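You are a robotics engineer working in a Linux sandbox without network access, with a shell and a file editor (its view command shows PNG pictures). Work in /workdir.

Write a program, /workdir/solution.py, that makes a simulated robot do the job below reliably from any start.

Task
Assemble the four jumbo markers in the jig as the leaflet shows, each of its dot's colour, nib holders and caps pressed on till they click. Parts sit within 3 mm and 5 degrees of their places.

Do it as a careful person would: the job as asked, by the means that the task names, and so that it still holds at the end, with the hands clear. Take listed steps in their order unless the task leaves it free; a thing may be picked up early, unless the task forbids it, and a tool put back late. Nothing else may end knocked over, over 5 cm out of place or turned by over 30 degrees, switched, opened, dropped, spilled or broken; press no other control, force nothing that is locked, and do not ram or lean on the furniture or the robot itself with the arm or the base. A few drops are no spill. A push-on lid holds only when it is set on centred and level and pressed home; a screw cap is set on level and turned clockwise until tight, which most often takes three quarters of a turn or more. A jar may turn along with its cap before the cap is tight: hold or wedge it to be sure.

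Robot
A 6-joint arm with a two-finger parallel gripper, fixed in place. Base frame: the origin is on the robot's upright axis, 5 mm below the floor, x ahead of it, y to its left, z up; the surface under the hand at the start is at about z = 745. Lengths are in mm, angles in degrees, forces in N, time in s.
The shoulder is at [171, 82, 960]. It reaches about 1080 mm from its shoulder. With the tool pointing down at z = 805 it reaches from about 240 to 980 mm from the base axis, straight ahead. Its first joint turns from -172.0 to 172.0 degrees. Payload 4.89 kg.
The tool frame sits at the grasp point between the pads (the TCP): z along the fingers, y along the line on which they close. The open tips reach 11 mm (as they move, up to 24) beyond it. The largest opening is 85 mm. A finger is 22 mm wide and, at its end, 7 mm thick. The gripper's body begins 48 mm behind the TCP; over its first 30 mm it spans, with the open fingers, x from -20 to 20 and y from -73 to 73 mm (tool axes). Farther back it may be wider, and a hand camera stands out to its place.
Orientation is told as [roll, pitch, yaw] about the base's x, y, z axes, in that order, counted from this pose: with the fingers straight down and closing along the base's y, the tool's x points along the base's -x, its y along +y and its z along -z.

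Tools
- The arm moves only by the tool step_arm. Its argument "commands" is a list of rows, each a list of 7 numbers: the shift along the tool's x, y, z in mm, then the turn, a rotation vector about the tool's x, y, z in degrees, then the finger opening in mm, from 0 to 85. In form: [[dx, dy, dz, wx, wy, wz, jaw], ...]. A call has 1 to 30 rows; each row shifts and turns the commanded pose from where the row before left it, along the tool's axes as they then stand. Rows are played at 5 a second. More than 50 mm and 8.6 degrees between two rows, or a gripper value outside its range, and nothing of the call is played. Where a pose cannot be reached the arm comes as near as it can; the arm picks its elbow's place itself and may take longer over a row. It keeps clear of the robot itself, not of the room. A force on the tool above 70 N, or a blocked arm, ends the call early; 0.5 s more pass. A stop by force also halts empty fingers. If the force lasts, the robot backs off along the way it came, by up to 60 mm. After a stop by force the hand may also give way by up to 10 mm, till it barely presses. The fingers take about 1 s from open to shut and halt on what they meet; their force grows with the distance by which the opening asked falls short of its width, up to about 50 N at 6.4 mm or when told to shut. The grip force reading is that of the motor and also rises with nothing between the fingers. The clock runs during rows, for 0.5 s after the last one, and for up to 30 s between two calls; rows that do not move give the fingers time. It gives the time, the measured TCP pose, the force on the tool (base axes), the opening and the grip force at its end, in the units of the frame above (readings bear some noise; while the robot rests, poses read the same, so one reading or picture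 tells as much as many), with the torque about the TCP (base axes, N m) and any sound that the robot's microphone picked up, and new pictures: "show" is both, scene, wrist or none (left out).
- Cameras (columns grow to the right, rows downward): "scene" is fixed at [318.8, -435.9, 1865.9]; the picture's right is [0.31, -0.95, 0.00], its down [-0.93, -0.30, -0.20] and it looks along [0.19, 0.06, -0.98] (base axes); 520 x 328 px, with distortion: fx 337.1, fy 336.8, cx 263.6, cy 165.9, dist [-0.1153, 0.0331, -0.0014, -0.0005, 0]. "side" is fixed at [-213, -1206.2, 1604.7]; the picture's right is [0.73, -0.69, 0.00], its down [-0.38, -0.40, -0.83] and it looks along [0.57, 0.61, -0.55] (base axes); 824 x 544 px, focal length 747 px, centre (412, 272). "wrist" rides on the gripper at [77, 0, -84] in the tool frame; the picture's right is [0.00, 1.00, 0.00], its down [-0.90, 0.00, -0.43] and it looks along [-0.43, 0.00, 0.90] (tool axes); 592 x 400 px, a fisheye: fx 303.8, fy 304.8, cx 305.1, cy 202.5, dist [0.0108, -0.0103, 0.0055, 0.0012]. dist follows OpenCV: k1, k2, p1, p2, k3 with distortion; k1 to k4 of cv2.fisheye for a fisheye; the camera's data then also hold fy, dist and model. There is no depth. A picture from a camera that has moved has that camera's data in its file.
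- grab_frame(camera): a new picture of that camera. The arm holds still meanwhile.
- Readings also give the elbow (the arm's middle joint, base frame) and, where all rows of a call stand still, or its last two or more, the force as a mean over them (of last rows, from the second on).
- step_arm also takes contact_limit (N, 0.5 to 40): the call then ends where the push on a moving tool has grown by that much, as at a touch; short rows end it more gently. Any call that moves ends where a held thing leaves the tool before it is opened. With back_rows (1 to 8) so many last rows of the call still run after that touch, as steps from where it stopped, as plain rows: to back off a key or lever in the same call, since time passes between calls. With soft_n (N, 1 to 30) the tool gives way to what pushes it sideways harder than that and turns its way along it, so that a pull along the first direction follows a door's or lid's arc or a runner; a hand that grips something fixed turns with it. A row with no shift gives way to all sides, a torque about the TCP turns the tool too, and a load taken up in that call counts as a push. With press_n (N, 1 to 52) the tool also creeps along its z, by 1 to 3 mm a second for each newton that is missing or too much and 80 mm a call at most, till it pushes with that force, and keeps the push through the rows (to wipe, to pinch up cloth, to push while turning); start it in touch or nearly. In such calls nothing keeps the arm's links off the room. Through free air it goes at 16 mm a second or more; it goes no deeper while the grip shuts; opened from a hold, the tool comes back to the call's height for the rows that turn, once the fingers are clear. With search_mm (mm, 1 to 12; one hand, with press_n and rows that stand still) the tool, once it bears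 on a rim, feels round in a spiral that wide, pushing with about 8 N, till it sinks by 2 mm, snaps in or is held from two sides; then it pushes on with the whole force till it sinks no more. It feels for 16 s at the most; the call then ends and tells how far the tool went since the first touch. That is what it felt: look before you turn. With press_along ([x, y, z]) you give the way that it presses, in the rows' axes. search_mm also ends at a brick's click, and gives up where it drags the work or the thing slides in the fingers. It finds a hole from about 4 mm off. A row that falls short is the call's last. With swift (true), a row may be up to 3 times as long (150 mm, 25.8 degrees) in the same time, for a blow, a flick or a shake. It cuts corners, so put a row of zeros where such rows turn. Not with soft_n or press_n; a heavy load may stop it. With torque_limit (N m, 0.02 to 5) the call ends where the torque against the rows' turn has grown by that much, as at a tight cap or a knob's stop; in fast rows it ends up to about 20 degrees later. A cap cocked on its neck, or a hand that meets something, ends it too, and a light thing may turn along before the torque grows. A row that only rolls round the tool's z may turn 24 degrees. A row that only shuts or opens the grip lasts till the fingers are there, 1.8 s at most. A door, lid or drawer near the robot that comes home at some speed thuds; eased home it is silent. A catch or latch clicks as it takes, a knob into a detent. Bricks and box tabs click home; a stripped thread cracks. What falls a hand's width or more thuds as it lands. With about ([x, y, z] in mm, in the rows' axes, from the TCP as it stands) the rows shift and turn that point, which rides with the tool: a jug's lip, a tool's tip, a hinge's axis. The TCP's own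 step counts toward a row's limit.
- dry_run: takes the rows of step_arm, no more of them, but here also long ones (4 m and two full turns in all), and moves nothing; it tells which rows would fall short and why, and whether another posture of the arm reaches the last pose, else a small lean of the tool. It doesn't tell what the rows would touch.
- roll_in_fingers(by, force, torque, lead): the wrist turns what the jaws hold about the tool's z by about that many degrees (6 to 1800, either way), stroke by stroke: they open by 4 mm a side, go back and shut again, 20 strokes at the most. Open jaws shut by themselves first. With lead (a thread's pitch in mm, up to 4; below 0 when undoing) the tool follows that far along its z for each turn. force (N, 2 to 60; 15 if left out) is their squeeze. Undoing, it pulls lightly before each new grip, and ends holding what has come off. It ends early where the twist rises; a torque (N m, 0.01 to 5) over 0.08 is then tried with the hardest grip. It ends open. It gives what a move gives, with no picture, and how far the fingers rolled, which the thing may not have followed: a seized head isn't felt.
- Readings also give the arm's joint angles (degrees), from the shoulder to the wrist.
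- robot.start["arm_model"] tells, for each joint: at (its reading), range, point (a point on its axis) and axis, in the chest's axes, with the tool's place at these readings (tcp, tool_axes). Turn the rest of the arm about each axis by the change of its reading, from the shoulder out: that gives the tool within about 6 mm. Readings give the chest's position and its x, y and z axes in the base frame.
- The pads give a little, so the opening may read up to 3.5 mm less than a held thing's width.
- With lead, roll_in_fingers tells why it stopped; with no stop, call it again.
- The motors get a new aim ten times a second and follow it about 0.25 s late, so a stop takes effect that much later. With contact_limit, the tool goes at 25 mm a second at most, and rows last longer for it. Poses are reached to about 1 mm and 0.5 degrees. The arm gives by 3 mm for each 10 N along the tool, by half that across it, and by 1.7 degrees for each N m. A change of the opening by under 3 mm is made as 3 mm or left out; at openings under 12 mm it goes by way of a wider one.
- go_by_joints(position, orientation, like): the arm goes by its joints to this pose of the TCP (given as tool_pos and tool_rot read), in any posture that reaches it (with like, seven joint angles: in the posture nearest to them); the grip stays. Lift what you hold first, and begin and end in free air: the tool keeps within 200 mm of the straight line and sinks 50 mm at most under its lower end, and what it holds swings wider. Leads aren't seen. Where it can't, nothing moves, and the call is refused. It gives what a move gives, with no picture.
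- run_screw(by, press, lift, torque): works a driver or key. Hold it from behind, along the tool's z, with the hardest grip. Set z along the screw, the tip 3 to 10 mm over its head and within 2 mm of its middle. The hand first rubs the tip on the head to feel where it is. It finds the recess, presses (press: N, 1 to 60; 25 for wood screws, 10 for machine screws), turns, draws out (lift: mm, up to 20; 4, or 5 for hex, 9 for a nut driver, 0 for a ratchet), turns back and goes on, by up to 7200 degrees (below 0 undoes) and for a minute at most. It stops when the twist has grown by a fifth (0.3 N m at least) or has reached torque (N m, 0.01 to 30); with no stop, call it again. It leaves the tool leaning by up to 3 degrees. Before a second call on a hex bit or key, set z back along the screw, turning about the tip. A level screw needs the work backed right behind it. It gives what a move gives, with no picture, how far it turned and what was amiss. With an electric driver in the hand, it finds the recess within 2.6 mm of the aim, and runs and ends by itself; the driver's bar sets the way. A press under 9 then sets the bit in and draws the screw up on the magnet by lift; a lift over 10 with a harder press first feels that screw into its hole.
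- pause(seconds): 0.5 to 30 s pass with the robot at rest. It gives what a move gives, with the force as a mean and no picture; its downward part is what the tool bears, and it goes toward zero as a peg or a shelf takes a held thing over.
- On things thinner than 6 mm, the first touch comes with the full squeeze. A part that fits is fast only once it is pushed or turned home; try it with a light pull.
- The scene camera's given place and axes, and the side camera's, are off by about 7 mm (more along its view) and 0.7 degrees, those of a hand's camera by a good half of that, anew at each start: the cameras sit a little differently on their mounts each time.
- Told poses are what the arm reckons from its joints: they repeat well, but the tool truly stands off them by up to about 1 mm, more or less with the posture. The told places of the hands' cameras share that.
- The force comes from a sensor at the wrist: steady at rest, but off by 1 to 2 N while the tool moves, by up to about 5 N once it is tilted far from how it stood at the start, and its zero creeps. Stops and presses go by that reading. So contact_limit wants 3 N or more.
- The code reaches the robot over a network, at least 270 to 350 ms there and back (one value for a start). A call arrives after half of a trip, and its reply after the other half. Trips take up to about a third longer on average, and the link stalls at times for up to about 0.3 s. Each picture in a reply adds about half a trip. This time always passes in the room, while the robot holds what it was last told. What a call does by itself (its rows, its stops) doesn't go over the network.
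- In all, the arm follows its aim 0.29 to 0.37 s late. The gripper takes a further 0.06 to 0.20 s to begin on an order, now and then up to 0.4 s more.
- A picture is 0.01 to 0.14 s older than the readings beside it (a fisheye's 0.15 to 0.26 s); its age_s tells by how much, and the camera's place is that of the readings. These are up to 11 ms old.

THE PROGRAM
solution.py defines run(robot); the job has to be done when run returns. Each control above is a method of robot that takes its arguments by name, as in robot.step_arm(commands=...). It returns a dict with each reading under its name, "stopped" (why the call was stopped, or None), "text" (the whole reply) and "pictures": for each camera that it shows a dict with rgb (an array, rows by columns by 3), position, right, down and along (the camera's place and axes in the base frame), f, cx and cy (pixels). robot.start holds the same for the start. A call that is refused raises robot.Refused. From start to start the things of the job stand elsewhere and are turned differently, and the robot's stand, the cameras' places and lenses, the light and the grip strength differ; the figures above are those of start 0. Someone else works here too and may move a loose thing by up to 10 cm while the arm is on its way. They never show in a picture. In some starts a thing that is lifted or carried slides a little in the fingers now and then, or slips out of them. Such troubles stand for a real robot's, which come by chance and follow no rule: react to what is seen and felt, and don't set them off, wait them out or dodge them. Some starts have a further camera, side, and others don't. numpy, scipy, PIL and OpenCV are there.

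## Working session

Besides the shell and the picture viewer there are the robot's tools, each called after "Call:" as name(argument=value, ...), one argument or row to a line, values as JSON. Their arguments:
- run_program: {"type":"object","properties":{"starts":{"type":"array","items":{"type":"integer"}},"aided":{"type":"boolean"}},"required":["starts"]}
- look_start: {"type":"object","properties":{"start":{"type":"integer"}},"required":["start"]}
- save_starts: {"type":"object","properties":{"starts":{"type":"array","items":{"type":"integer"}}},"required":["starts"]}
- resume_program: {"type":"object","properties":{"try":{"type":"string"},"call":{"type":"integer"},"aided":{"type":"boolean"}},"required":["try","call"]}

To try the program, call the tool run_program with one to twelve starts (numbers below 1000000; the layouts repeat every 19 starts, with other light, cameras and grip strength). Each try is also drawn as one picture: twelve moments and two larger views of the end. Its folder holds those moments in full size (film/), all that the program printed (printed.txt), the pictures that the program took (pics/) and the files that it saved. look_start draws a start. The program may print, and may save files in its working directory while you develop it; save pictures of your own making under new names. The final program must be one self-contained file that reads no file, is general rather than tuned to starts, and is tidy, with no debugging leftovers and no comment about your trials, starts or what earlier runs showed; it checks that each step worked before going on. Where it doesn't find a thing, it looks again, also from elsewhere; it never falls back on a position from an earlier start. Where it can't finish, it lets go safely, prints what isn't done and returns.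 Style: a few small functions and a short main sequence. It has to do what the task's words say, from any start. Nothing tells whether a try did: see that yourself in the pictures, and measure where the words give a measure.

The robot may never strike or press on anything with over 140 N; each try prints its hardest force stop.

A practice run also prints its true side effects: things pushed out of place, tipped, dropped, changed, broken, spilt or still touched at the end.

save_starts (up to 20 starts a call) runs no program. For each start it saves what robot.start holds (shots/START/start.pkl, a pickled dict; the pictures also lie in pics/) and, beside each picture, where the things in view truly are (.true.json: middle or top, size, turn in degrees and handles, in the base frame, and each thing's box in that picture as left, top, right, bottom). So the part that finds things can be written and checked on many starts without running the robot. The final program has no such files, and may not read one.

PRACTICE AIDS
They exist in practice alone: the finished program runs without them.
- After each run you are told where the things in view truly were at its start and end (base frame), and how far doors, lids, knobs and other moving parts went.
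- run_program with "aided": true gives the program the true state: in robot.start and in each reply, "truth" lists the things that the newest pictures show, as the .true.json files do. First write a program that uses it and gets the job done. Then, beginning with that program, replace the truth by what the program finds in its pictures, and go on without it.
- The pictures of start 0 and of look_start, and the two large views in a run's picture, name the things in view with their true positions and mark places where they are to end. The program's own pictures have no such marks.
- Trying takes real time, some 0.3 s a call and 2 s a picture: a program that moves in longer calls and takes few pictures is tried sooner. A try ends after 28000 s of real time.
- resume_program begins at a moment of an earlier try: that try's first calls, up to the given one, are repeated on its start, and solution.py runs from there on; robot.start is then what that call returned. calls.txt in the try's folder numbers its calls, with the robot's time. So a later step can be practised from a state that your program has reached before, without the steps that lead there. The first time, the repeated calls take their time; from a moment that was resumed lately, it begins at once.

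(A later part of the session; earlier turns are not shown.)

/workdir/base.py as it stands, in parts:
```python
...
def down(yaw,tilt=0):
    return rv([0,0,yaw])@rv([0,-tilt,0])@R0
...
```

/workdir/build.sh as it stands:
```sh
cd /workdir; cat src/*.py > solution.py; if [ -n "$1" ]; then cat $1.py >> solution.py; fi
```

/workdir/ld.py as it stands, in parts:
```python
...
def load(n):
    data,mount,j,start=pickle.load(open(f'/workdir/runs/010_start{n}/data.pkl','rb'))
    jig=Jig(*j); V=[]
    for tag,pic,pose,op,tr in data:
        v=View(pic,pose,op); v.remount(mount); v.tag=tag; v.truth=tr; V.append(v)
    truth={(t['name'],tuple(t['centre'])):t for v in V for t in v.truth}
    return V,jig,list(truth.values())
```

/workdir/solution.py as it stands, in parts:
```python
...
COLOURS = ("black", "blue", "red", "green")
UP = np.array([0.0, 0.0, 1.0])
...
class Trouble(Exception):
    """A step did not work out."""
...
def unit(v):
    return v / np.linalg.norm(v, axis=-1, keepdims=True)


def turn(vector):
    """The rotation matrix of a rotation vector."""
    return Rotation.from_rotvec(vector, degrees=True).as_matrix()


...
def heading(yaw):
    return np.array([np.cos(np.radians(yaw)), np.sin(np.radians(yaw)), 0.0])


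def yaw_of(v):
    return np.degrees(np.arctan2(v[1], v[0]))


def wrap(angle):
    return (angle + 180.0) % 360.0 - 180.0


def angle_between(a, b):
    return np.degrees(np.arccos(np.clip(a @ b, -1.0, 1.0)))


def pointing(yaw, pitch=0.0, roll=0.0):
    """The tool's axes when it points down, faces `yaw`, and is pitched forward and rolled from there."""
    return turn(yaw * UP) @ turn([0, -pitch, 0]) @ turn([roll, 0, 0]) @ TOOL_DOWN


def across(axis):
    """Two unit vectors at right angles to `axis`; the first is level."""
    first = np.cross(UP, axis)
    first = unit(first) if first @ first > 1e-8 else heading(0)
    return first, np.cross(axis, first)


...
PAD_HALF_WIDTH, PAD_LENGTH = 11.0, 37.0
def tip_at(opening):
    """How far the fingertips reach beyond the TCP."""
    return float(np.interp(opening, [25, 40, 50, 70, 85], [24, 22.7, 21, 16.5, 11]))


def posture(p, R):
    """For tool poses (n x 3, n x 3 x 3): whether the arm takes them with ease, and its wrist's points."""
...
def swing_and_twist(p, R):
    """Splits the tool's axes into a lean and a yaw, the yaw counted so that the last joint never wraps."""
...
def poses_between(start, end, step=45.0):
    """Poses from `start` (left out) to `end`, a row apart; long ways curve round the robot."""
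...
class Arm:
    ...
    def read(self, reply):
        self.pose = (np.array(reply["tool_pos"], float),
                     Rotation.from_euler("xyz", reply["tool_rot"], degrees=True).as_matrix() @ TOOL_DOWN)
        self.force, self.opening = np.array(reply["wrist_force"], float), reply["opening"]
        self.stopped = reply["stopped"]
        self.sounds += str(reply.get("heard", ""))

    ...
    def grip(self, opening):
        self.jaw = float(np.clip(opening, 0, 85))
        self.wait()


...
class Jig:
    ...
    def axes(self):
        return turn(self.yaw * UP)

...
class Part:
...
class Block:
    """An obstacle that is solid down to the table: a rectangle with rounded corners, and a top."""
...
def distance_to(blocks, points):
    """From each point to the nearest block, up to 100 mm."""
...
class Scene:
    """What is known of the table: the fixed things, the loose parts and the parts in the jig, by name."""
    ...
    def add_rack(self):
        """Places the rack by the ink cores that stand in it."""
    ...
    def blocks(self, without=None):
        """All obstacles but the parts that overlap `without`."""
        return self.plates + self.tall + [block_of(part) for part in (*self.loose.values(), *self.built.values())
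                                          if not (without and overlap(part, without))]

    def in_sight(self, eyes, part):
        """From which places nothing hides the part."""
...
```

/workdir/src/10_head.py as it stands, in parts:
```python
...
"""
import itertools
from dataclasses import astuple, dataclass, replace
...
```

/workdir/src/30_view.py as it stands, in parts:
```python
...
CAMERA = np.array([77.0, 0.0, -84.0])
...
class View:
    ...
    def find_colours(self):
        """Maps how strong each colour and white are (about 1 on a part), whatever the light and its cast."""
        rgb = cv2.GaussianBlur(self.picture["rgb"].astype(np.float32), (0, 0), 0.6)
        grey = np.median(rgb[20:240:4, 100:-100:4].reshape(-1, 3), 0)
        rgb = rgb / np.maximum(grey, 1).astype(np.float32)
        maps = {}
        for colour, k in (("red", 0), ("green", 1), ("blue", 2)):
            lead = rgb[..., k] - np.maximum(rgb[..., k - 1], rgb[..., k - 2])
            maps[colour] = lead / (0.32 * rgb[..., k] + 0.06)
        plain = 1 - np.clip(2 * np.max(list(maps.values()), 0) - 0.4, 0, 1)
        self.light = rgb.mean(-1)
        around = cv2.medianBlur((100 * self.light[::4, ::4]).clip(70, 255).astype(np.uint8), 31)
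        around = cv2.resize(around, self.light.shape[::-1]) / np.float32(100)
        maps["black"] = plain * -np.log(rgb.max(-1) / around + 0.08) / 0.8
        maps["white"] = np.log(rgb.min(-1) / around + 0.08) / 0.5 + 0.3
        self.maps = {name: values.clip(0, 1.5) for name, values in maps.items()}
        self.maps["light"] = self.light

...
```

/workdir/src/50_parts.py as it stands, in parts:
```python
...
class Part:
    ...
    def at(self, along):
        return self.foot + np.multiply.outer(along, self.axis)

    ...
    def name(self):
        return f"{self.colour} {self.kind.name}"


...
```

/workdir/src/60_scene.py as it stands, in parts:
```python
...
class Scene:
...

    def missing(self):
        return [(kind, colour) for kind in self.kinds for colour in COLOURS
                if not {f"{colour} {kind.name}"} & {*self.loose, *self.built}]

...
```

```bash
cd /workdir && python - <<'E'
s=open('src/30_view.py').read()
s=s.replace('''for colour, k in (("red", 0), ("green", 1), ("blue", 2)):''','''for k, (colour, purity) in enumerate((("red", 0.32), ("green", 0.21), ("blue", 0.32))):''').replace("(0.32 * rgb[..., k] + 0.06)","(purity * rgb[..., k] + 0.06)")
open('src/30_view.py','w').write(s)
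E
cat > src/70_plan.py <<'E'


# ---------------------------------------------------------------- grasps and ways

def hand_spheres(opening):
    """Spheres (x, y, z, radius; tool frame) that cover the hand, with a little to spare."""
    y, z = opening / 2, tip_at(opening)
    outline = ((0, 0), (7, 0), (7, 5), (13.5, 7), (13.5, 15), (13.5, 25), (13.5, 37), (0, 12), (0, 25))
    finger = [(x, y + out, z - back, 1.0) for x in np.linspace(-1, 1, 4) * PAD_HALF_WIDTH for out, back in outline]
    finger += [(x, y + 17 + t * (38 - y), z - 47 - t * (z + 25), 15) for x in (-7, 7) for t in (0, 0.5, 1)]
    finger += [(0, 22, -68, 24), (-42, 14, -102, 27)]
    middle = [(0, 0, -68, 24), (0, 0, -112, 47), (0, 0, -155, 48), (0, 0, -200, 55), (83, 0, -100, 29), (55, 0, -118, 25)]
    return np.concatenate([finger, np.multiply(finger, [1, -1, 1, 1]), middle])


def clearance(scene, p, R, spheres, without=None):
    """For tool poses: the room between the spheres and all things; far below 0 where the pose can't be taken."""
    easy, joints = posture(p, R)
    points = np.concatenate([p[:, None] + spheres[:, :3] @ R.transpose(0, 2, 1), joints], 1)
    radii = np.r_[spheres[:, 3], np.full(joints.shape[1], 62.0)]
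    easy &= (points[..., 2] - radii).min(1) > scene.table
    room = np.full(len(p), -100.0)
    if easy.any():
        room[easy] = (distance_to(scene.blocks(without), points[easy]) - radii).min(1)
    return room


@dataclass(eq=False)
class Grasp:
    """How a part sits in the tool frame: its foot, and three axes of which the last is its own."""
    foot: np.ndarray
    axes: np.ndarray
    width: float
    cost: float

    def poses(self, part, spins):
        """The tool poses that hold the part where it is, by the spin about its axis."""
        first, second = across(part.axis)
        sides = np.outer(np.cos(np.radians(spins)), first) + np.outer(np.sin(np.radians(spins)), second)
        R = np.stack([sides, np.cross(part.axis, sides), part.axis + 0 * sides], -1) @ self.axes.T
        return part.foot - R @ self.foot, R

    def spheres(self, kind):
        along = np.linspace(kind.radius, kind.length - kind.radius, 5)[:, None]
        return np.c_[self.foot + along * self.axes[:, 2], np.full(5, kind.radius + 3)]


def side_grasps(kind, slants):
    """Grasps across the part, by the angle between the tool and the part's axis."""
    tip, side = tip_at(2 * kind.radius), np.array([0.0, 1.0, 0.0])
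    for slant, bite in itertools.product(slants, (PAD_HALF_WIDTH, kind.radius - 2.2, kind.radius - 4.5)):
        sin, cos = np.sin(np.radians(slant)), np.cos(np.radians(slant))
        axis, inward = np.array([-sin, 0, -cos]), np.array([-cos, 0, sin])
        corner = np.array([-np.copysign(PAD_HALF_WIDTH, cos), 0, tip])
        for along in np.linspace(kind.hold[0] + 2, kind.hold[1] - 4, 4):
            foot = corner - bite * inward - along * axis
            x, _, z = (foot + np.arange(*kind.hold)[:, None] * axis).T
            contact = np.sum((np.abs(x) < PAD_HALF_WIDTH) & (z < tip) & (z > tip - PAD_LENGTH))
            if contact >= 9:
                cost = 0.5 * max(0, 22 - contact) + (PAD_HALF_WIDTH - bite)
                yield Grasp(foot, np.c_[side, np.cross(axis, side), axis], 2 * kind.radius, cost)


def end_grasps(kind):
    """Grasps from end to end, for a short part that lies along a wall."""
    for way, bite in itertools.product((-1, 1), (kind.radius - 2.5, kind.radius - 6)):
        if kind.length < 70:
            axis, ahead = np.array([0.0, way, 0.0]), np.array([1.0, 0.0, 0.0])
            foot = np.array([0, 0, tip_at(kind.length) - bite]) - kind.length / 2 * axis
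            yield Grasp(foot, np.c_[ahead, np.cross(axis, ahead), axis], kind.length, 25 + kind.radius - bite)


@dataclass
class Stance:
    """A tool pose at a part, and how far the fingers are open there when they don't grip."""
    grasp: Grasp
    spin: float
    opening: float
    cost: float

    def pose(self, part):
        p, R = self.grasp.poses(part, [self.spin])
        return p[0], R[0]


def best_stance(scene, grasp, part, yaw=None):
    """The best free pose for taking or leaving the part with that grasp, or None. `yaw` is the one preferred."""
    spins = np.arange(0.0, 360.0, 10.0)
    p, R = grasp.poses(part, spins)
    squeeze = np.abs(R[:, 2, 1])
    wish = np.degrees(np.arctan2(-R[:, 0, 1], R[:, 1, 1])) - (yaw_of(part.foot) if yaw is None else yaw)
    costs = grasp.cost + 40 * squeeze + 6 * (1 + R[:, 2, 2]) + np.abs(wrap(wish)) / (60 if yaw is None else 15)
    best = None
    for gap, cost in ((7.0, 0), (3.0, 6)):
        opening = grasp.width + 2 * gap
        spheres = np.r_[hand_spheres(opening), hand_spheres(grasp.width)[:36:9]]
        room = np.where(squeeze < 0.4, clearance(scene, p, R, spheres, without=part), -100)
        total = np.where(room > 0, costs + cost + 2 * np.maximum(5 - room, 0), np.inf)
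        if total.min() < (best.cost if best else np.inf):
            best = Stance(grasp, spins[total.argmin()], opening, total.min())
    return best


def cheapest(plans):
    return min(filter(all, plans), key=lambda plan: sum(stance.cost for stance in plan), default=None)


def direct_plan(scene, part):
    """Stances for taking the part and for seating it with one and the same grasp, or None."""
    seated = scene.seated(part.kind, part.colour)
    picks = (best_stance(scene, grasp, part) for grasp in side_grasps(part.kind, (0, 15, 30, 37, 45, 52, 60)))
    return cheapest((pick, best_stance(scene, pick.grasp, seated, scene.jig.yaw)) for pick in picks if pick)


def resting_places(scene, part):
    """The part as it would lie at the free place that is nearest to it, in several directions."""
    grid = np.stack(np.meshgrid(np.arange(-220, -60, 20), np.arange(-400, 401, 20), 0), -1).reshape(-1, 3)
    places = (scene.jig.middle + grid @ scene.jig.axes.T) * [1, 1, 0] + UP * (scene.table + part.kind.radius)
    room, reach = distance_to(scene.blocks(part), places), np.hypot(places[:, 0], places[:, 1])
    place = places[np.argmax(room - 0.05 * np.linalg.norm(places - part.heart, axis=1) - np.maximum(np.abs(reach - 560) - 90, 0))]
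    for yaw in yaw_of(place) + np.array([0, 45, -45, 90, -90, 135, -135, 180]):
        yield replace(part, foot=place - part.kind.length / 2 * heading(yaw), axis=heading(yaw), sunk=0.0)


def staging_plan(scene, part):
    """A way to lay the part where a direct plan can take it: (stance to take, stance to leave, part as laid)."""
    grasps = [*side_grasps(part.kind, (45, 60, 75, 90, 105, 120, 135)), *end_grasps(part.kind)]
    picks = sorted(filter(None, (best_stance(scene, grasp, part) for grasp in grasps)), key=lambda pick: pick.cost)
    for pick, laid in itertools.product(picks[:12], list(resting_places(scene, part))):
        leave = best_stance(scene, pick.grasp, laid)
        if leave and direct_plan(scene, laid):
            return pick, leave, laid
    return None


def find_way(scene, start, goal, spheres, without=None):
    """Waypoints to the goal: straight up, across and straight down, as low as is free."""
    def room(*waypoints):
        p, R = map(np.concatenate, zip(*(poses_between(a, b, 25.0) for a, b in zip(waypoints, waypoints[1:]))))
        return clearance(scene, p, R, spheres, without).min()

    def exits(p, R):
        ways, lift = [], max(p[2] - scene.table, 0)
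        for height in (lift, *(h for h in (90, 140, 190, 250, 320) if h > lift + 10)):
            top = (np.r_[p[:2], scene.table + height], R)
            back = (top[0] + 50 * UP - 140 * unit(p * [1, 1, 0]), R)
            if room((p, R), top) > -100:
                ways += [(height, way) for way in ([top], [top, back]) if room(top, *way) > 8]
        return ways

    home = (520 * heading((yaw_of(start[0]) + yaw_of(goal[0])) / 2) + UP * (scene.table + 300))
    tries = [(h0 + h1 + 100 * len(up + via + down), up + via + down[::-1])
             for h0, up in exits(*start) for h1, down in exits(*goal) for via in ([], [(home, pointing(yaw_of(home)))])]
    for _, way in sorted(tries, key=lambda entry: entry[0]):
        if room(*way) > 12:
            return [pose for pose in way if min(np.linalg.norm(pose[0] - end[0]) for end in (start, goal)) > 1] + [goal]
    raise Trouble("there is no free way")


SIGHT = unit(np.array([-0.27, 0.0, 0.96]))      # tool frame; the middle of what the fingers leave in view


def viewpoint(scene, target, toward, distance, part=None):
    """The free tool pose whose camera sees the target most nearly from the direction `toward`, or None."""
    angles = np.array(list(itertools.product((0, -45, 45), range(-45, 46, 10), range(-40, 41, 10))), float)
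    R = np.array([pointing(yaw_of(target) + yaw, pitch, roll) for yaw, pitch, roll in angles])
    eyes = target - distance * R @ SIGHT
    p = eyes - R @ CAMERA
    free = clearance(scene, p, R, hand_spheres(85)) > 15
    if part:
        free &= scene.in_sight(eyes, part)
    merit = np.where(free, -(R @ SIGHT) @ unit(toward) - np.abs(angles[:, 0]) / 1500, -np.inf)
    return (p[merit.argmax()], R[merit.argmax()]) if free.any() else None
E
./build.sh; cat > e3.py <<'E'
from solution import *
import pickle,sys,time
LAY=pickle.load(open('lay.pk','rb'))
def scene_of(n,leaf=(215,0)):
    mid,yaw,s,T=LAY[n]; table=np.median([t['foot_top_z'][0] for t in T if t['name'][0]=='j'])
    jig=Jig(np.r_[mid[:2],table+37*s],yaw,s,('green','red','blue','black')); sc=Scene(jig)
    K=dict(zip('minj',sc.kinds)); cnt=dict.fromkeys('minj',0)
    for t in T:
        c=t['name'][0]; k=K[c]; tilt=t['tilt'] if 10<t['tilt']<80 else 90*round(t['tilt']/90)
        a=turn(t['yaw']*UP)@turn([0,tilt,0])@UP; foot=np.array(t['centre'])-k.length/2*a
        if tilt in(0,90): foot[2]=table+(k.radius if tilt else 5*(c=='i'))
        p=Part(k,COLOURS[cnt[c]],foot,a,sunk=17*(c=='i')); cnt[c]+=1; sc.loose[p.name]=p
    sc.add_rack()
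    far=max(((p.heart-jig.middle)@jig.axes)[0] for p in sc.loose.values() if abs(((p.heart-jig.middle)@jig.axes)[1])<200)
    edge=jig.middle+jig.axes@[max(leaf[0],far+45),leaf[1],0]; d=135
    sc.tall+=[Block(edge+heading(yaw)*(d/2-3),yaw,(d/2,235),table+145,slope=2.14),Block(edge+heading(yaw)*(d+77),yaw,(80,235),table+290)]
    return sc
def slant(g): return round(angle_between(g.axes[:,2],-UP)) if abs(g.axes[1,2])<.5 else 'END'
if __name__=='__main__':
  for n in map(int,sys.argv[1:]):
    sc=scene_of(n); o='%2d '%n; t0=time.time(); cur=(520*heading(0)+1000*UP,pointing(0))
    for k in sc.kinds:
        o+='| '
        for c in COLOURS:
            p=sc.loose[f'{c} {k.name}']; plan=direct_plan(sc,p); seat=sc.seated(k,c)
            try:
              if not plan:
                st=staging_plan(sc,p)
                if not st: o+='NONE '
                else:
                    o+='S%s(%.0f)>'%(slant(st[0].grasp),st[0].cost); find_way(sc,st[0].pose(p),st[1].pose(st[2]),np.r_[hand_spheres(st[0].grasp.width),st[0].grasp.spheres(k)],p)
                    p=sc.loose[p.name]=st[2]; plan=direct_plan(sc,p)
              if plan:
                o+='%s(%.0f) '%(slant(plan[0].grasp),plan[0].cost+plan[1].cost)
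                find_way(sc,cur,plan[0].pose(p),hand_spheres(plan[0].opening))
                cur=plan[1].pose(seat)
                find_way(sc,plan[0].pose(p),cur,np.r_[hand_spheres(plan[0].grasp.width),plan[0].grasp.spheres(k)],p)
            except Trouble as e: o+='NOWAY '
            del sc.loose[p.name]; sc.built[p.name]=seat
    print(o,'%.0fs'%(time.time()-t0),flush=True)
E
(python e3.py 0 1 2 3 4 5 6 7 8 9 > v/a.txt 2>&1 &) ; python e3.py 10 11 12 13 14 15 16 17 18; sleep 15; cat v/a.txt
```

```text
10 | 0(0) 15(2) 15(2) 15(2) | 15(6) 15(6) 15(6) 15(6) | 52(9) NONE 52(11) 52(10) | 60(13) 60(12) 60(12) 60(13)  16s
11 | 0(0) 30(2) 30(2) 30(2) | 15(5) 15(5) 15(5) 15(5) | S75(0)>52(4) 52(4) 52(6) 60(22) | 60(9) 30(7) 60(7) 60(24)  17s
12 | 0(0) 15(3) 15(3) 15(3) | 15(6) 15(6) 15(6) 15(6) | NONE 52(9) 60(10) SEND(34)>52(8) | S90(2)>60(9) 30(9) 60(9) 60(11)  18s
13 | 0(0) 15(2) 15(2) 15(2) | 15(6) 15(6) 15(6) 15(6) | 52(5) 52(5) 52(6) 52(6) | S135(16)>60(8) 60(9) S90(2)>30(7) 60(9)  20s
14 | 0(1) 15(2) 15(2) 15(2) | 15(6) 15(6) 15(6) 15(6) | 52(10) 52(10) 52(11) 45(33) | S90(3)>60(10) 30(13) 60(13) 30(11)  18s
15 | 0(0) 52(4) 15(2) 15(2) | 15(6) 15(6) 15(6) 15(6) | 52(11) 52(11) 52(11) NONE | 60(11) 60(22) 60(12) 60(13)  16s
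16 | 0(0) 30(2) NONE 30(3) | 15(6) 15(6) 15(6) 15(6) | 52(11) 52(10) S105(4)>52(9) S105(2)>52(9) | 60(11) 60(12) 60(11) 60(12)  18s
17 | 0(0) 30(2) 30(2) 30(2) | 15(6) 15(6) 15(6) 15(6) | 30(9) 60(9) S105(2)>60(7) SEND(29)>60(7) | 60(9) S90(2)>30(9) NOWAY 30(11) S90(4)>60(9)  21s
18 | 0(0) 15(3) 15(3) 30(2) | 15(6) 15(6) 15(6) 15(6) | 52(5) 52(5) 52(4) 52(4) NOWAY | 30(10) 30(8) 60(30) 30(14)  16s
 0 | 0(0) 15(3) 15(3) 15(3) | 15(6) 15(6) 15(6) 15(6) | SEND(32)>52(9) NONE 52(10) NOWAY 52(10) | 60(11) 60(11) 30(12) 60(11)  16s
 1 | 0(0) 15(2) 15(2) 15(2) | 15(6) 15(6) 15(6) 15(6) | SEND(39)>52(9) 52(11) SEND(29)>60(9) 60(26) | 60(9) 60(12) 30(11) 60(28)  18s
 2 | 0(0) 15(2) 15(2) 15(2) | 15(6) 15(6) 15(6) 15(6) | SEND(29)>52(4) 52(4) NONE 60(24) | 60(10) NOWAY 60(11) 60(12) 30(10)  16s
 3 | 0(0) 30(2) 30(2) 45(6) | 15(6) 15(6) 15(6) 15(6) | 52(4) 52(5) S105(1)>52(4) 52(5) | 60(7) S105(4)>60(7) SEND(29)>30(7) 60(7)  21s
 4 | 0(0) 30(3) 45(6) 30(3) | 15(6) 15(6) 15(6) 15(6) | 60(17) 52(11) 60(11) S105(4)>52(9) | 30(13) 60(12) 60(13) 60(20)  17s
 5 | 0(0) 15(2) 15(2) 15(2) | 15(6) 15(6) 15(6) 15(6) | 52(11) 52(9) 52(11) 60(9) | 60(10) 52(36) 60(11) 60(10)  17s
 6 | 0(0) 30(4) 30(2) 30(3) | 15(5) 15(5) 15(5) 15(5) | 52(6) SEND(29)>52(4) 52(5) 52(5) | 60(24) 30(9) 60(28) 30(9)  19s
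 7 | 0(0) 30(2) 15(3) 15(3) | 15(6) 15(6) 15(6) 15(6) | 52(5) NONE 52(6) 52(5) | 60(11) 30(9) 30(9) 60(8)  17s
 8 | 0(0) 15(2) 15(2) 15(2) | 15(6) 15(6) 15(6) 15(6) | 52(10) 52(12) 60(18) 52(10) | 60(12) NOWAY 60(11) 60(11) 30(11)  15s
 9 | 0(0) 30(2) 30(2) 30(2) | 15(5) 15(6) 15(6) 15(6) | 52(5) 30(48) 52(6) 52(5) | NONE SEND(31)>30(7) NOWAY 60(9) NOWAY 60(9)  18s
```

```bash
cd /workdir && cat > e4.py <<'E'
from e3 import *
import solution as S
orig=S.find_way
def fw(scene,start,goal,spheres,without=None):
    try: return orig(scene,start,goal,spheres,without)
    except Trouble:
        for p,R in (start,goal):
            print('  pose',p.round(),'r',np.hypot(*p[:2]).round(),'swing/twist',*[np.round(x) for x in swing_and_twist(p,R)],'az',round(yaw_of(p)),[ (h,round(float(clearance(scene,(p+h*UP)[None],R[None],spheres,without)[0]))) for h in (0,20,50,90,150,250)])
        raise
import e3; src=open('e3.py').read().split("if __name__=='__main__':")[1]
find_way=fw
exec('if 1:'+src)
E
python e4.py 0 2 8 9 17 18
```

```text
  pose [ 585. -247.  846.] r 635.0 swing/twist [ -0. -52.   0.] 0.0 az -23 [(0, 5), (20, 6), (50, 6), (90, 37), (150, 38), (250, 38)]
  pose [ 686. -596.  773.] r 908.0 swing/twist [ 33. -20.   0.] -121.0 az -41 [(0, 6), (20, 6), (50, -100), (90, -100), (150, -100), (250, -100)]
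 0 | 0(0) 15(3) 15(3) 15(3) | 15(6) 15(6) 15(6) 15(6) | SEND(32)>52(9) NONE 52(10) NOWAY 52(10) | 60(11) 60(11) 30(12) 60(11)  18s
  pose [615. -43. 840.] r 617.0 swing/twist [ -0. -60.   0.] 0.0 az -4 [(0, 5), (20, 5), (50, 5), (90, 34), (150, 38), (250, 38)]
  pose [ 771. -448.  768.] r 891.0 swing/twist [-13.  27.   0.] 26.0 az -30 [(0, 6), (20, 6), (50, -100), (90, -100), (150, -100), (250, -100)]
 2 | 0(0) 15(2) 15(2) 15(2) | 15(6) 15(6) 15(6) 15(6) | SEND(29)>52(4) 52(4) NONE 60(24) | 60(10) NOWAY 60(11) 60(12) 30(10)  16s
  pose [ 668. -321.  842.] r 741.0 swing/twist [ -0. -52.   0.] 0.0 az -26 [(0, 5), (20, 5), (50, 6), (90, 36), (150, 38), (250, 38)]
  pose [ 597. -701.  769.] r 921.0 swing/twist [ 22. -20.   0.] -133.0 az -50 [(0, 6), (20, 6), (50, -100), (90, -100), (150, -100), (250, -100)]
 8 | 0(0) 15(2) 15(2) 15(2) | 15(6) 15(6) 15(6) 15(6) | 52(10) 52(12) 60(18) 52(10) | 60(12) NOWAY 60(11) 60(11) 30(11)  16s
  pose [ 312. -651.  853.] r 722.0 swing/twist [-33. -40.   0.] -40.0 az -64 [(0, 5), (20, 5), (50, 6), (90, 36), (150, 38), (250, 38)]
  pose [  21. -657.  773.] r 657.0 swing/twist [60.  2. -0.] -88.0 az -88 [(0, 6), (20, 6), (50, 30), (90, -100), (150, -100), (250, -100)]
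  pose [ 312. -651.  853.] r 722.0 swing/twist [-33. -40.   0.] -40.0 az -64 [(0, 5), (20, 5), (50, 6), (90, 36), (150, 38), (250, 38)]
  pose [ 345. -754.  777.] r 829.0 swing/twist [16. 25. -0.] -33.0 az -65 [(0, 6), (20, -100), (50, -100), (90, -100), (150, -100), (250, -100)]
 9 | 0(0) 30(2) 30(2) 30(2) | 15(5) 15(6) 15(6) 15(6) | 52(5) 30(48) 52(6) 52(5) | NONE SEND(31)>30(7) NOWAY 60(9) NOWAY 60(9)  17s
  pose [ 365. -581.  870.] r 686.0 swing/twist [-46. -39.   0.] -50.0 az -58 [(0, 5), (20, 6), (50, 18), (90, 38), (150, 38), (250, 38)]
  pose [  10. -658.  762.] r 658.0 swing/twist [60.  1. -0.] -89.0 az -89 [(0, 6), (20, 6), (50, -100), (90, -100), (150, -100), (250, -100)]
17 | 0(0) 30(2) 30(2) 30(2) | 15(6) 15(6) 15(6) 15(6) | 30(9) 60(9) S105(2)>60(7) SEND(29)>60(7) | 60(9) S90(2)>30(9) NOWAY 30(11) S90(4)>60(9)  21s
  pose [ 552. -217.  847.] r 593.0 swing/twist [ -0. -52.   0.] 0.0 az -21 [(0, 6), (20, 6), (50, 6), (90, 35), (150, 38), (250, 38)]
  pose [ 598. -511.  770.] r 786.0 swing/twist [30. 24. -0.] -51.0 az -41 [(0, 6), (20, 6), (50, 28), (90, -100), (150, -100), (250, -100)]
18 | 0(0) 15(3) 15(3) 30(2) | 15(6) 15(6) 15(6) 15(6) | 52(5) 52(5) 52(4) 52(4) NOWAY | 30(10) 30(8) 60(30) 30(14)  17s
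```

```bash
cd /workdir && python - <<'E'
s=open('src/70_plan.py').read()
s=s.replace('''    squeeze = np.abs(R[:, 2, 1])
    wish = np.degrees(np.arctan2(-R[:, 0, 1], R[:, 1, 1])) - (yaw_of(part.foot) if yaw is None else yaw)
    costs = grasp.cost + 40 * squeeze + 6 * (1 + R[:, 2, 2]) + np.abs(wrap(wish)) / (60 if yaw is None else 15)
    best = None
''','''    roll, lean = np.abs(R[:, 2, 1]), 1 + R[:, 2, 2]
    usable = (roll < 0.4) & posture(p + 110 * UP, R)[0]
    if not usable.any():
        return None
    spins, p, R, roll, lean = (values[usable] for values in (spins, p, R, roll, lean))
    turning = np.abs(wrap(np.degrees(np.arctan2(-R[:, 0, 1], R[:, 1, 1])) - yaw_of(part.foot)))
    costs, best = grasp.cost + 40 * roll + 10 * lean + turning * (1 / 90 + lean / 10), None
''').replace("room = np.where(squeeze < 0.4, clearance(scene, p, R, spheres, without=part), -100)","room = clearance(scene, p, R, spheres, without=part)")
s=s.replace('''def best_stance(scene, grasp, part, yaw=None):
    """The best free pose for taking or leaving the part with that grasp, or None. `yaw` is the one preferred."""''','''def best_stance(scene, grasp, part):
    """The best free pose for taking or leaving the part with that grasp, or None."""''').replace("seated, scene.jig.yaw))","seated))")
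s=s.replace("cost = 0.5 * max(0, 22 - contact) + (PAD_HALF_WIDTH - bite)","cost = 0.4 * max(0, min(20, np.ptp(kind.hold) - 3) - contact) + min(PAD_HALF_WIDTH - bite, 5)")
s=s.replace('''def find_way(''','''def rolling_plan(scene, part):
    """A way to roll a lying part into the open under the fingertips: (tool pose on top of it, stroke), or None."""
    if abs(part.axis[2]) > 0.1:
        return None
    side, blocks, spheres = across(part.axis)[0], scene.blocks(part), hand_spheres(0)
    line = part.at(np.linspace(0, part.kind.length, 5))
    way = max((side, -side), key=lambda way: distance_to(blocks, line + 25 * way).min())
    for behind, facing in itertools.product((19, 16, 13, 10), (-way, way)):
        p, R = part.heart + (PAD_HALF_WIDTH - behind) * way + (part.kind.radius + tip_at(0)) * UP, pointing(yaw_of(facing))
        stroke = 2 * (behind - 2) * way
        if clearance(scene, p + np.outer([0, 0.5, 1], stroke), np.array([R] * 3), spheres, part).min() > 0.8:
            return (p, R), stroke
    return None


def find_way(''')
open('src/70_plan.py','w').write(s)
s=open('src/60_scene.py').read()
s=s.replace('''    def missing(self):''','''    def foreseen(self, kind):
        """The scene as it will be when all the other parts of that kind are in place."""
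        later, done = copy.copy(self), self.kinds[:self.kinds.index(kind) + 1]
        later.loose = {name: part for name, part in self.loose.items() if part.kind not in done[:-1]}
        later.built = {part.name: part for part in itertools.starmap(self.seated, itertools.product(done, COLOURS))}
        return later

    def missing(self):''')
open('src/60_scene.py','w').write(s)
E
sed -i 's/^import itertools/import copy\nimport itertools/' src/10_head.py
./build.sh; python - <<'E'
s=open('/workdir/e3.py').read()
s=s[:s.index("if __name__")].replace("[1])<200","[1])<260")+'''
def make_room(sc,p):
    o=''
    for _ in range(3):
        st=staging_plan(sc,p)
        if st:
            o+='S%s(%.0f)>'%(slant(st[0].grasp),st[0].cost); find_way(sc,st[0].pose(p),st[1].pose(st[2]),np.r_[hand_spheres(st[0].grasp.width),st[0].grasp.spheres(p.kind)],p)
            sc.loose[p.name]=st[2]; return o
        r=rolling_plan(sc,p)
        if not r: return o+'NONE'
        o+='R%.0f'%(np.linalg.norm(r[1])/2); p=sc.loose[p.name]=replace(p,foot=p.foot+r[1]/2)
    return o
if __name__=='__main__':
  for n in map(int,sys.argv[1:]):
    sc=scene_of(n); o='%2d '%n; t0=time.time(); cur=(520*heading(0)+1000*UP,pointing(0))
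    for k in sc.kinds:
        if k in sc.kinds[:2]:
          for p in list(sc.loose.values()):
            if p.kind in sc.kinds[2:] and not direct_plan(sc.foreseen(p.kind),p): o+='['+p.kind.name[0]+make_room(sc,p)+']'
        o+='| '
        for c in COLOURS:
            p=sc.loose[f'{c} {k.name}']; plan=direct_plan(sc,p); seat=sc.seated(k,c)
            try:
              if not plan:
                o+=make_room(sc,p); p=sc.loose[p.name]; plan=direct_plan(sc,p)
              if plan:
                o+='%s(%.0f) '%(slant(plan[0].grasp),plan[0].cost+plan[1].cost)
                find_way(sc,cur,plan[0].pose(p),hand_spheres(plan[0].opening))
                cur=plan[1].pose(seat)
                find_way(sc,plan[0].pose(p),cur,np.r_[hand_spheres(plan[0].grasp.width),plan[0].grasp.spheres(k)],p)
            except Trouble as e: o+='NOWAY '
            del sc.loose[p.name]; sc.built[p.name]=seat
    print(o,'%.0fs'%(time.time()-t0),flush=True)
'''
open('/workdir/e3.py','w').write(s)
E
export OMP_NUM_THREADS=1 OPENBLAS_NUM_THREADS=1; python e3.py 0 1 2 3 4 5 6 7 8 9 > v/a.txt 2>&1 & python e3.py 10 11 12 13 14 15 16 17 18; wait; cat v/a.txt
```

```text
10 [nR11S90(30)>]| 0(0) 0(0) 0(0) 0(0) | 0(0) 0(0) 0(0) 0(0) | 52(10) 52(10) 60(14) 52(12) | 60(14) 60(13) 60(14) 60(15)  22s
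11 [nS90(0)>]| 0(0) 30(3) 0(0) 0(0) | 0(0) 0(0) 0(0) 0(0) | 52(6) 52(7) 60(9) 60(23) | 60(12) 52(10) 60(10) 60(27)  21s
12 [cS90(2)>][nR17S105(14)>][nSEND(34)>]| 0(0) 0(0) 0(0) 0(0) | 0(0) 0(0) 0(0) 0(0) | 52(9) 52(10) 60(13) 60(10) | 60(10) 60(11) 60(12) 60(14)  20s
13 [cS90(20)>][cS90(2)>]| 0(0) 0(0) 0(0) 0(0) | 0(0) 0(0) 0(0) 0(0) | 60(9) 60(10) 60(10) 60(11) | 60(10) 60(12) 30(10) 60(12)  24s
14 [cS90(3)>]| 0(0) 0(0) 0(0) 0(0) | 0(0) 0(0) 0(0) 0(0) | 52(10) 60(11) 60(12) 45(36) | 30(11) 60(15) 60(14) 60(12)  21s
15 [nR8R14SEND(32)>]| 0(0) 45(6) 0(0) 0(0) | 0(0) 0(0) 0(0) 0(0) | 60(13) 60(14) 60(14) 52(10) | 60(13) 60(25) 60(15) 60(16)  20s
16 [nS105(4)>][nS105(2)>]| 0(0) 0(0) 0(0) 0(0) | 0(0) 0(0) 0(0) 0(0) | 60(12) 60(11) 60(10) 52(10) | 60(11) 60(13) 60(13) 60(14)  23s
17 [cS90(2)>][cS90(4)>][nS90(2)>][nSEND(28)>]| 0(0) 0(0) 0(0) 0(0) | 0(0) 0(0) 0(0) 0(0) | 60(12) 60(12) 60(11) 45(9) | 60(11) 60(10) 60(14) 60(11)  23s
18 | 0(0) 0(0) 0(0) 0(0) | 0(0) 0(0) 0(0) 0(0) | 52(9) 60(9) 45(8) 60(8) | 60(14) 60(12) 60(31) 52(16)  21s
 0 [nSEND(32)>][nR11S45(24)>]| 0(0) 0(0) 0(0) 0(0) | 0(0) 0(0) 0(0) 0(0) | 52(9) 52(10) 60(12) 60(13) | 60(12) 60(13) 60(15) 60(12)  22s
 1 [nSEND(39)>][nSEND(28)>]| 0(0) 0(0) 0(1) 0(1) | 0(0) 0(0) 0(0) 0(0) | 52(9) 60(13) 52(9) 60(28) | 60(11) 60(14) 60(13) 60(28)  22s
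 2 [nSEND(28)>][nR17R14SEND(46)>]| 0(0) 0(0) 0(0) 0(0) | 0(0) 0(0) 0(0) 0(0) | 45(6) 45(7) 45(6) 60(24) | 60(26) 60(14) 60(14) 60(14)  20s
 3 [cS90(3)>][cSEND(28)>][nS90(0)>]| 0(0) 0(0) 0(0) 60(10) | 0(0) 0(0) 0(0) 0(0) | 45(6) 60(9) 37(7) 60(9) | 60(10) 60(10) 37(9) 37(10)  24s
 4 [nS90(3)>]| 0(0) 0(0) 60(13) 0(0) | 0(0) 0(0) 0(0) 0(0) | 60(18) 60(13) 60(14) 52(11) | 60(15) 60(13) 60(15) 60(22)  18s
 5 | 0(0) 0(0) 0(0) 0(0) | 0(0) 0(0) 0(0) 0(0) | 60(13) 60(11) 60(13) 60(11) | 60(12) 52(38) 60(15) 60(13)  18s
 6 [nSEND(28)>]| 0(0) 0(1) 15(1) 0(0) | 15(1) 0(0) 15(1) 0(0) | 60(11) 45(6) 60(9) 60(8) | 60(25) 60(13) 60(28) 60(12)  23s
 7 [nR11S105(21)>]| 0(0) 0(0) 0(0) 0(0) | 0(0) 0(0) 0(0) 0(0) | 60(8) 52(7) 60(11) 60(10) | 60(12) 60(12) 60(12) 60(11)  22s
 8 | 0(0) 0(0) 0(0) 0(0) | 0(0) 0(0) 0(0) 0(0) | 60(12) 60(14) 60(19) 60(12) | 60(28) 60(12) 60(12) 60(13)  18s
 9 [cR8SEND(29)>][cSEND(32)>][nR11S45(17)>]| 0(0) 0(0) 0(0) 0(0) | 0(0) 0(0) 0(0) 0(0) | 60(9) 52(7) 60(12) 60(10) | 30(10) 60(10) 60(26) 60(12)  24s
```

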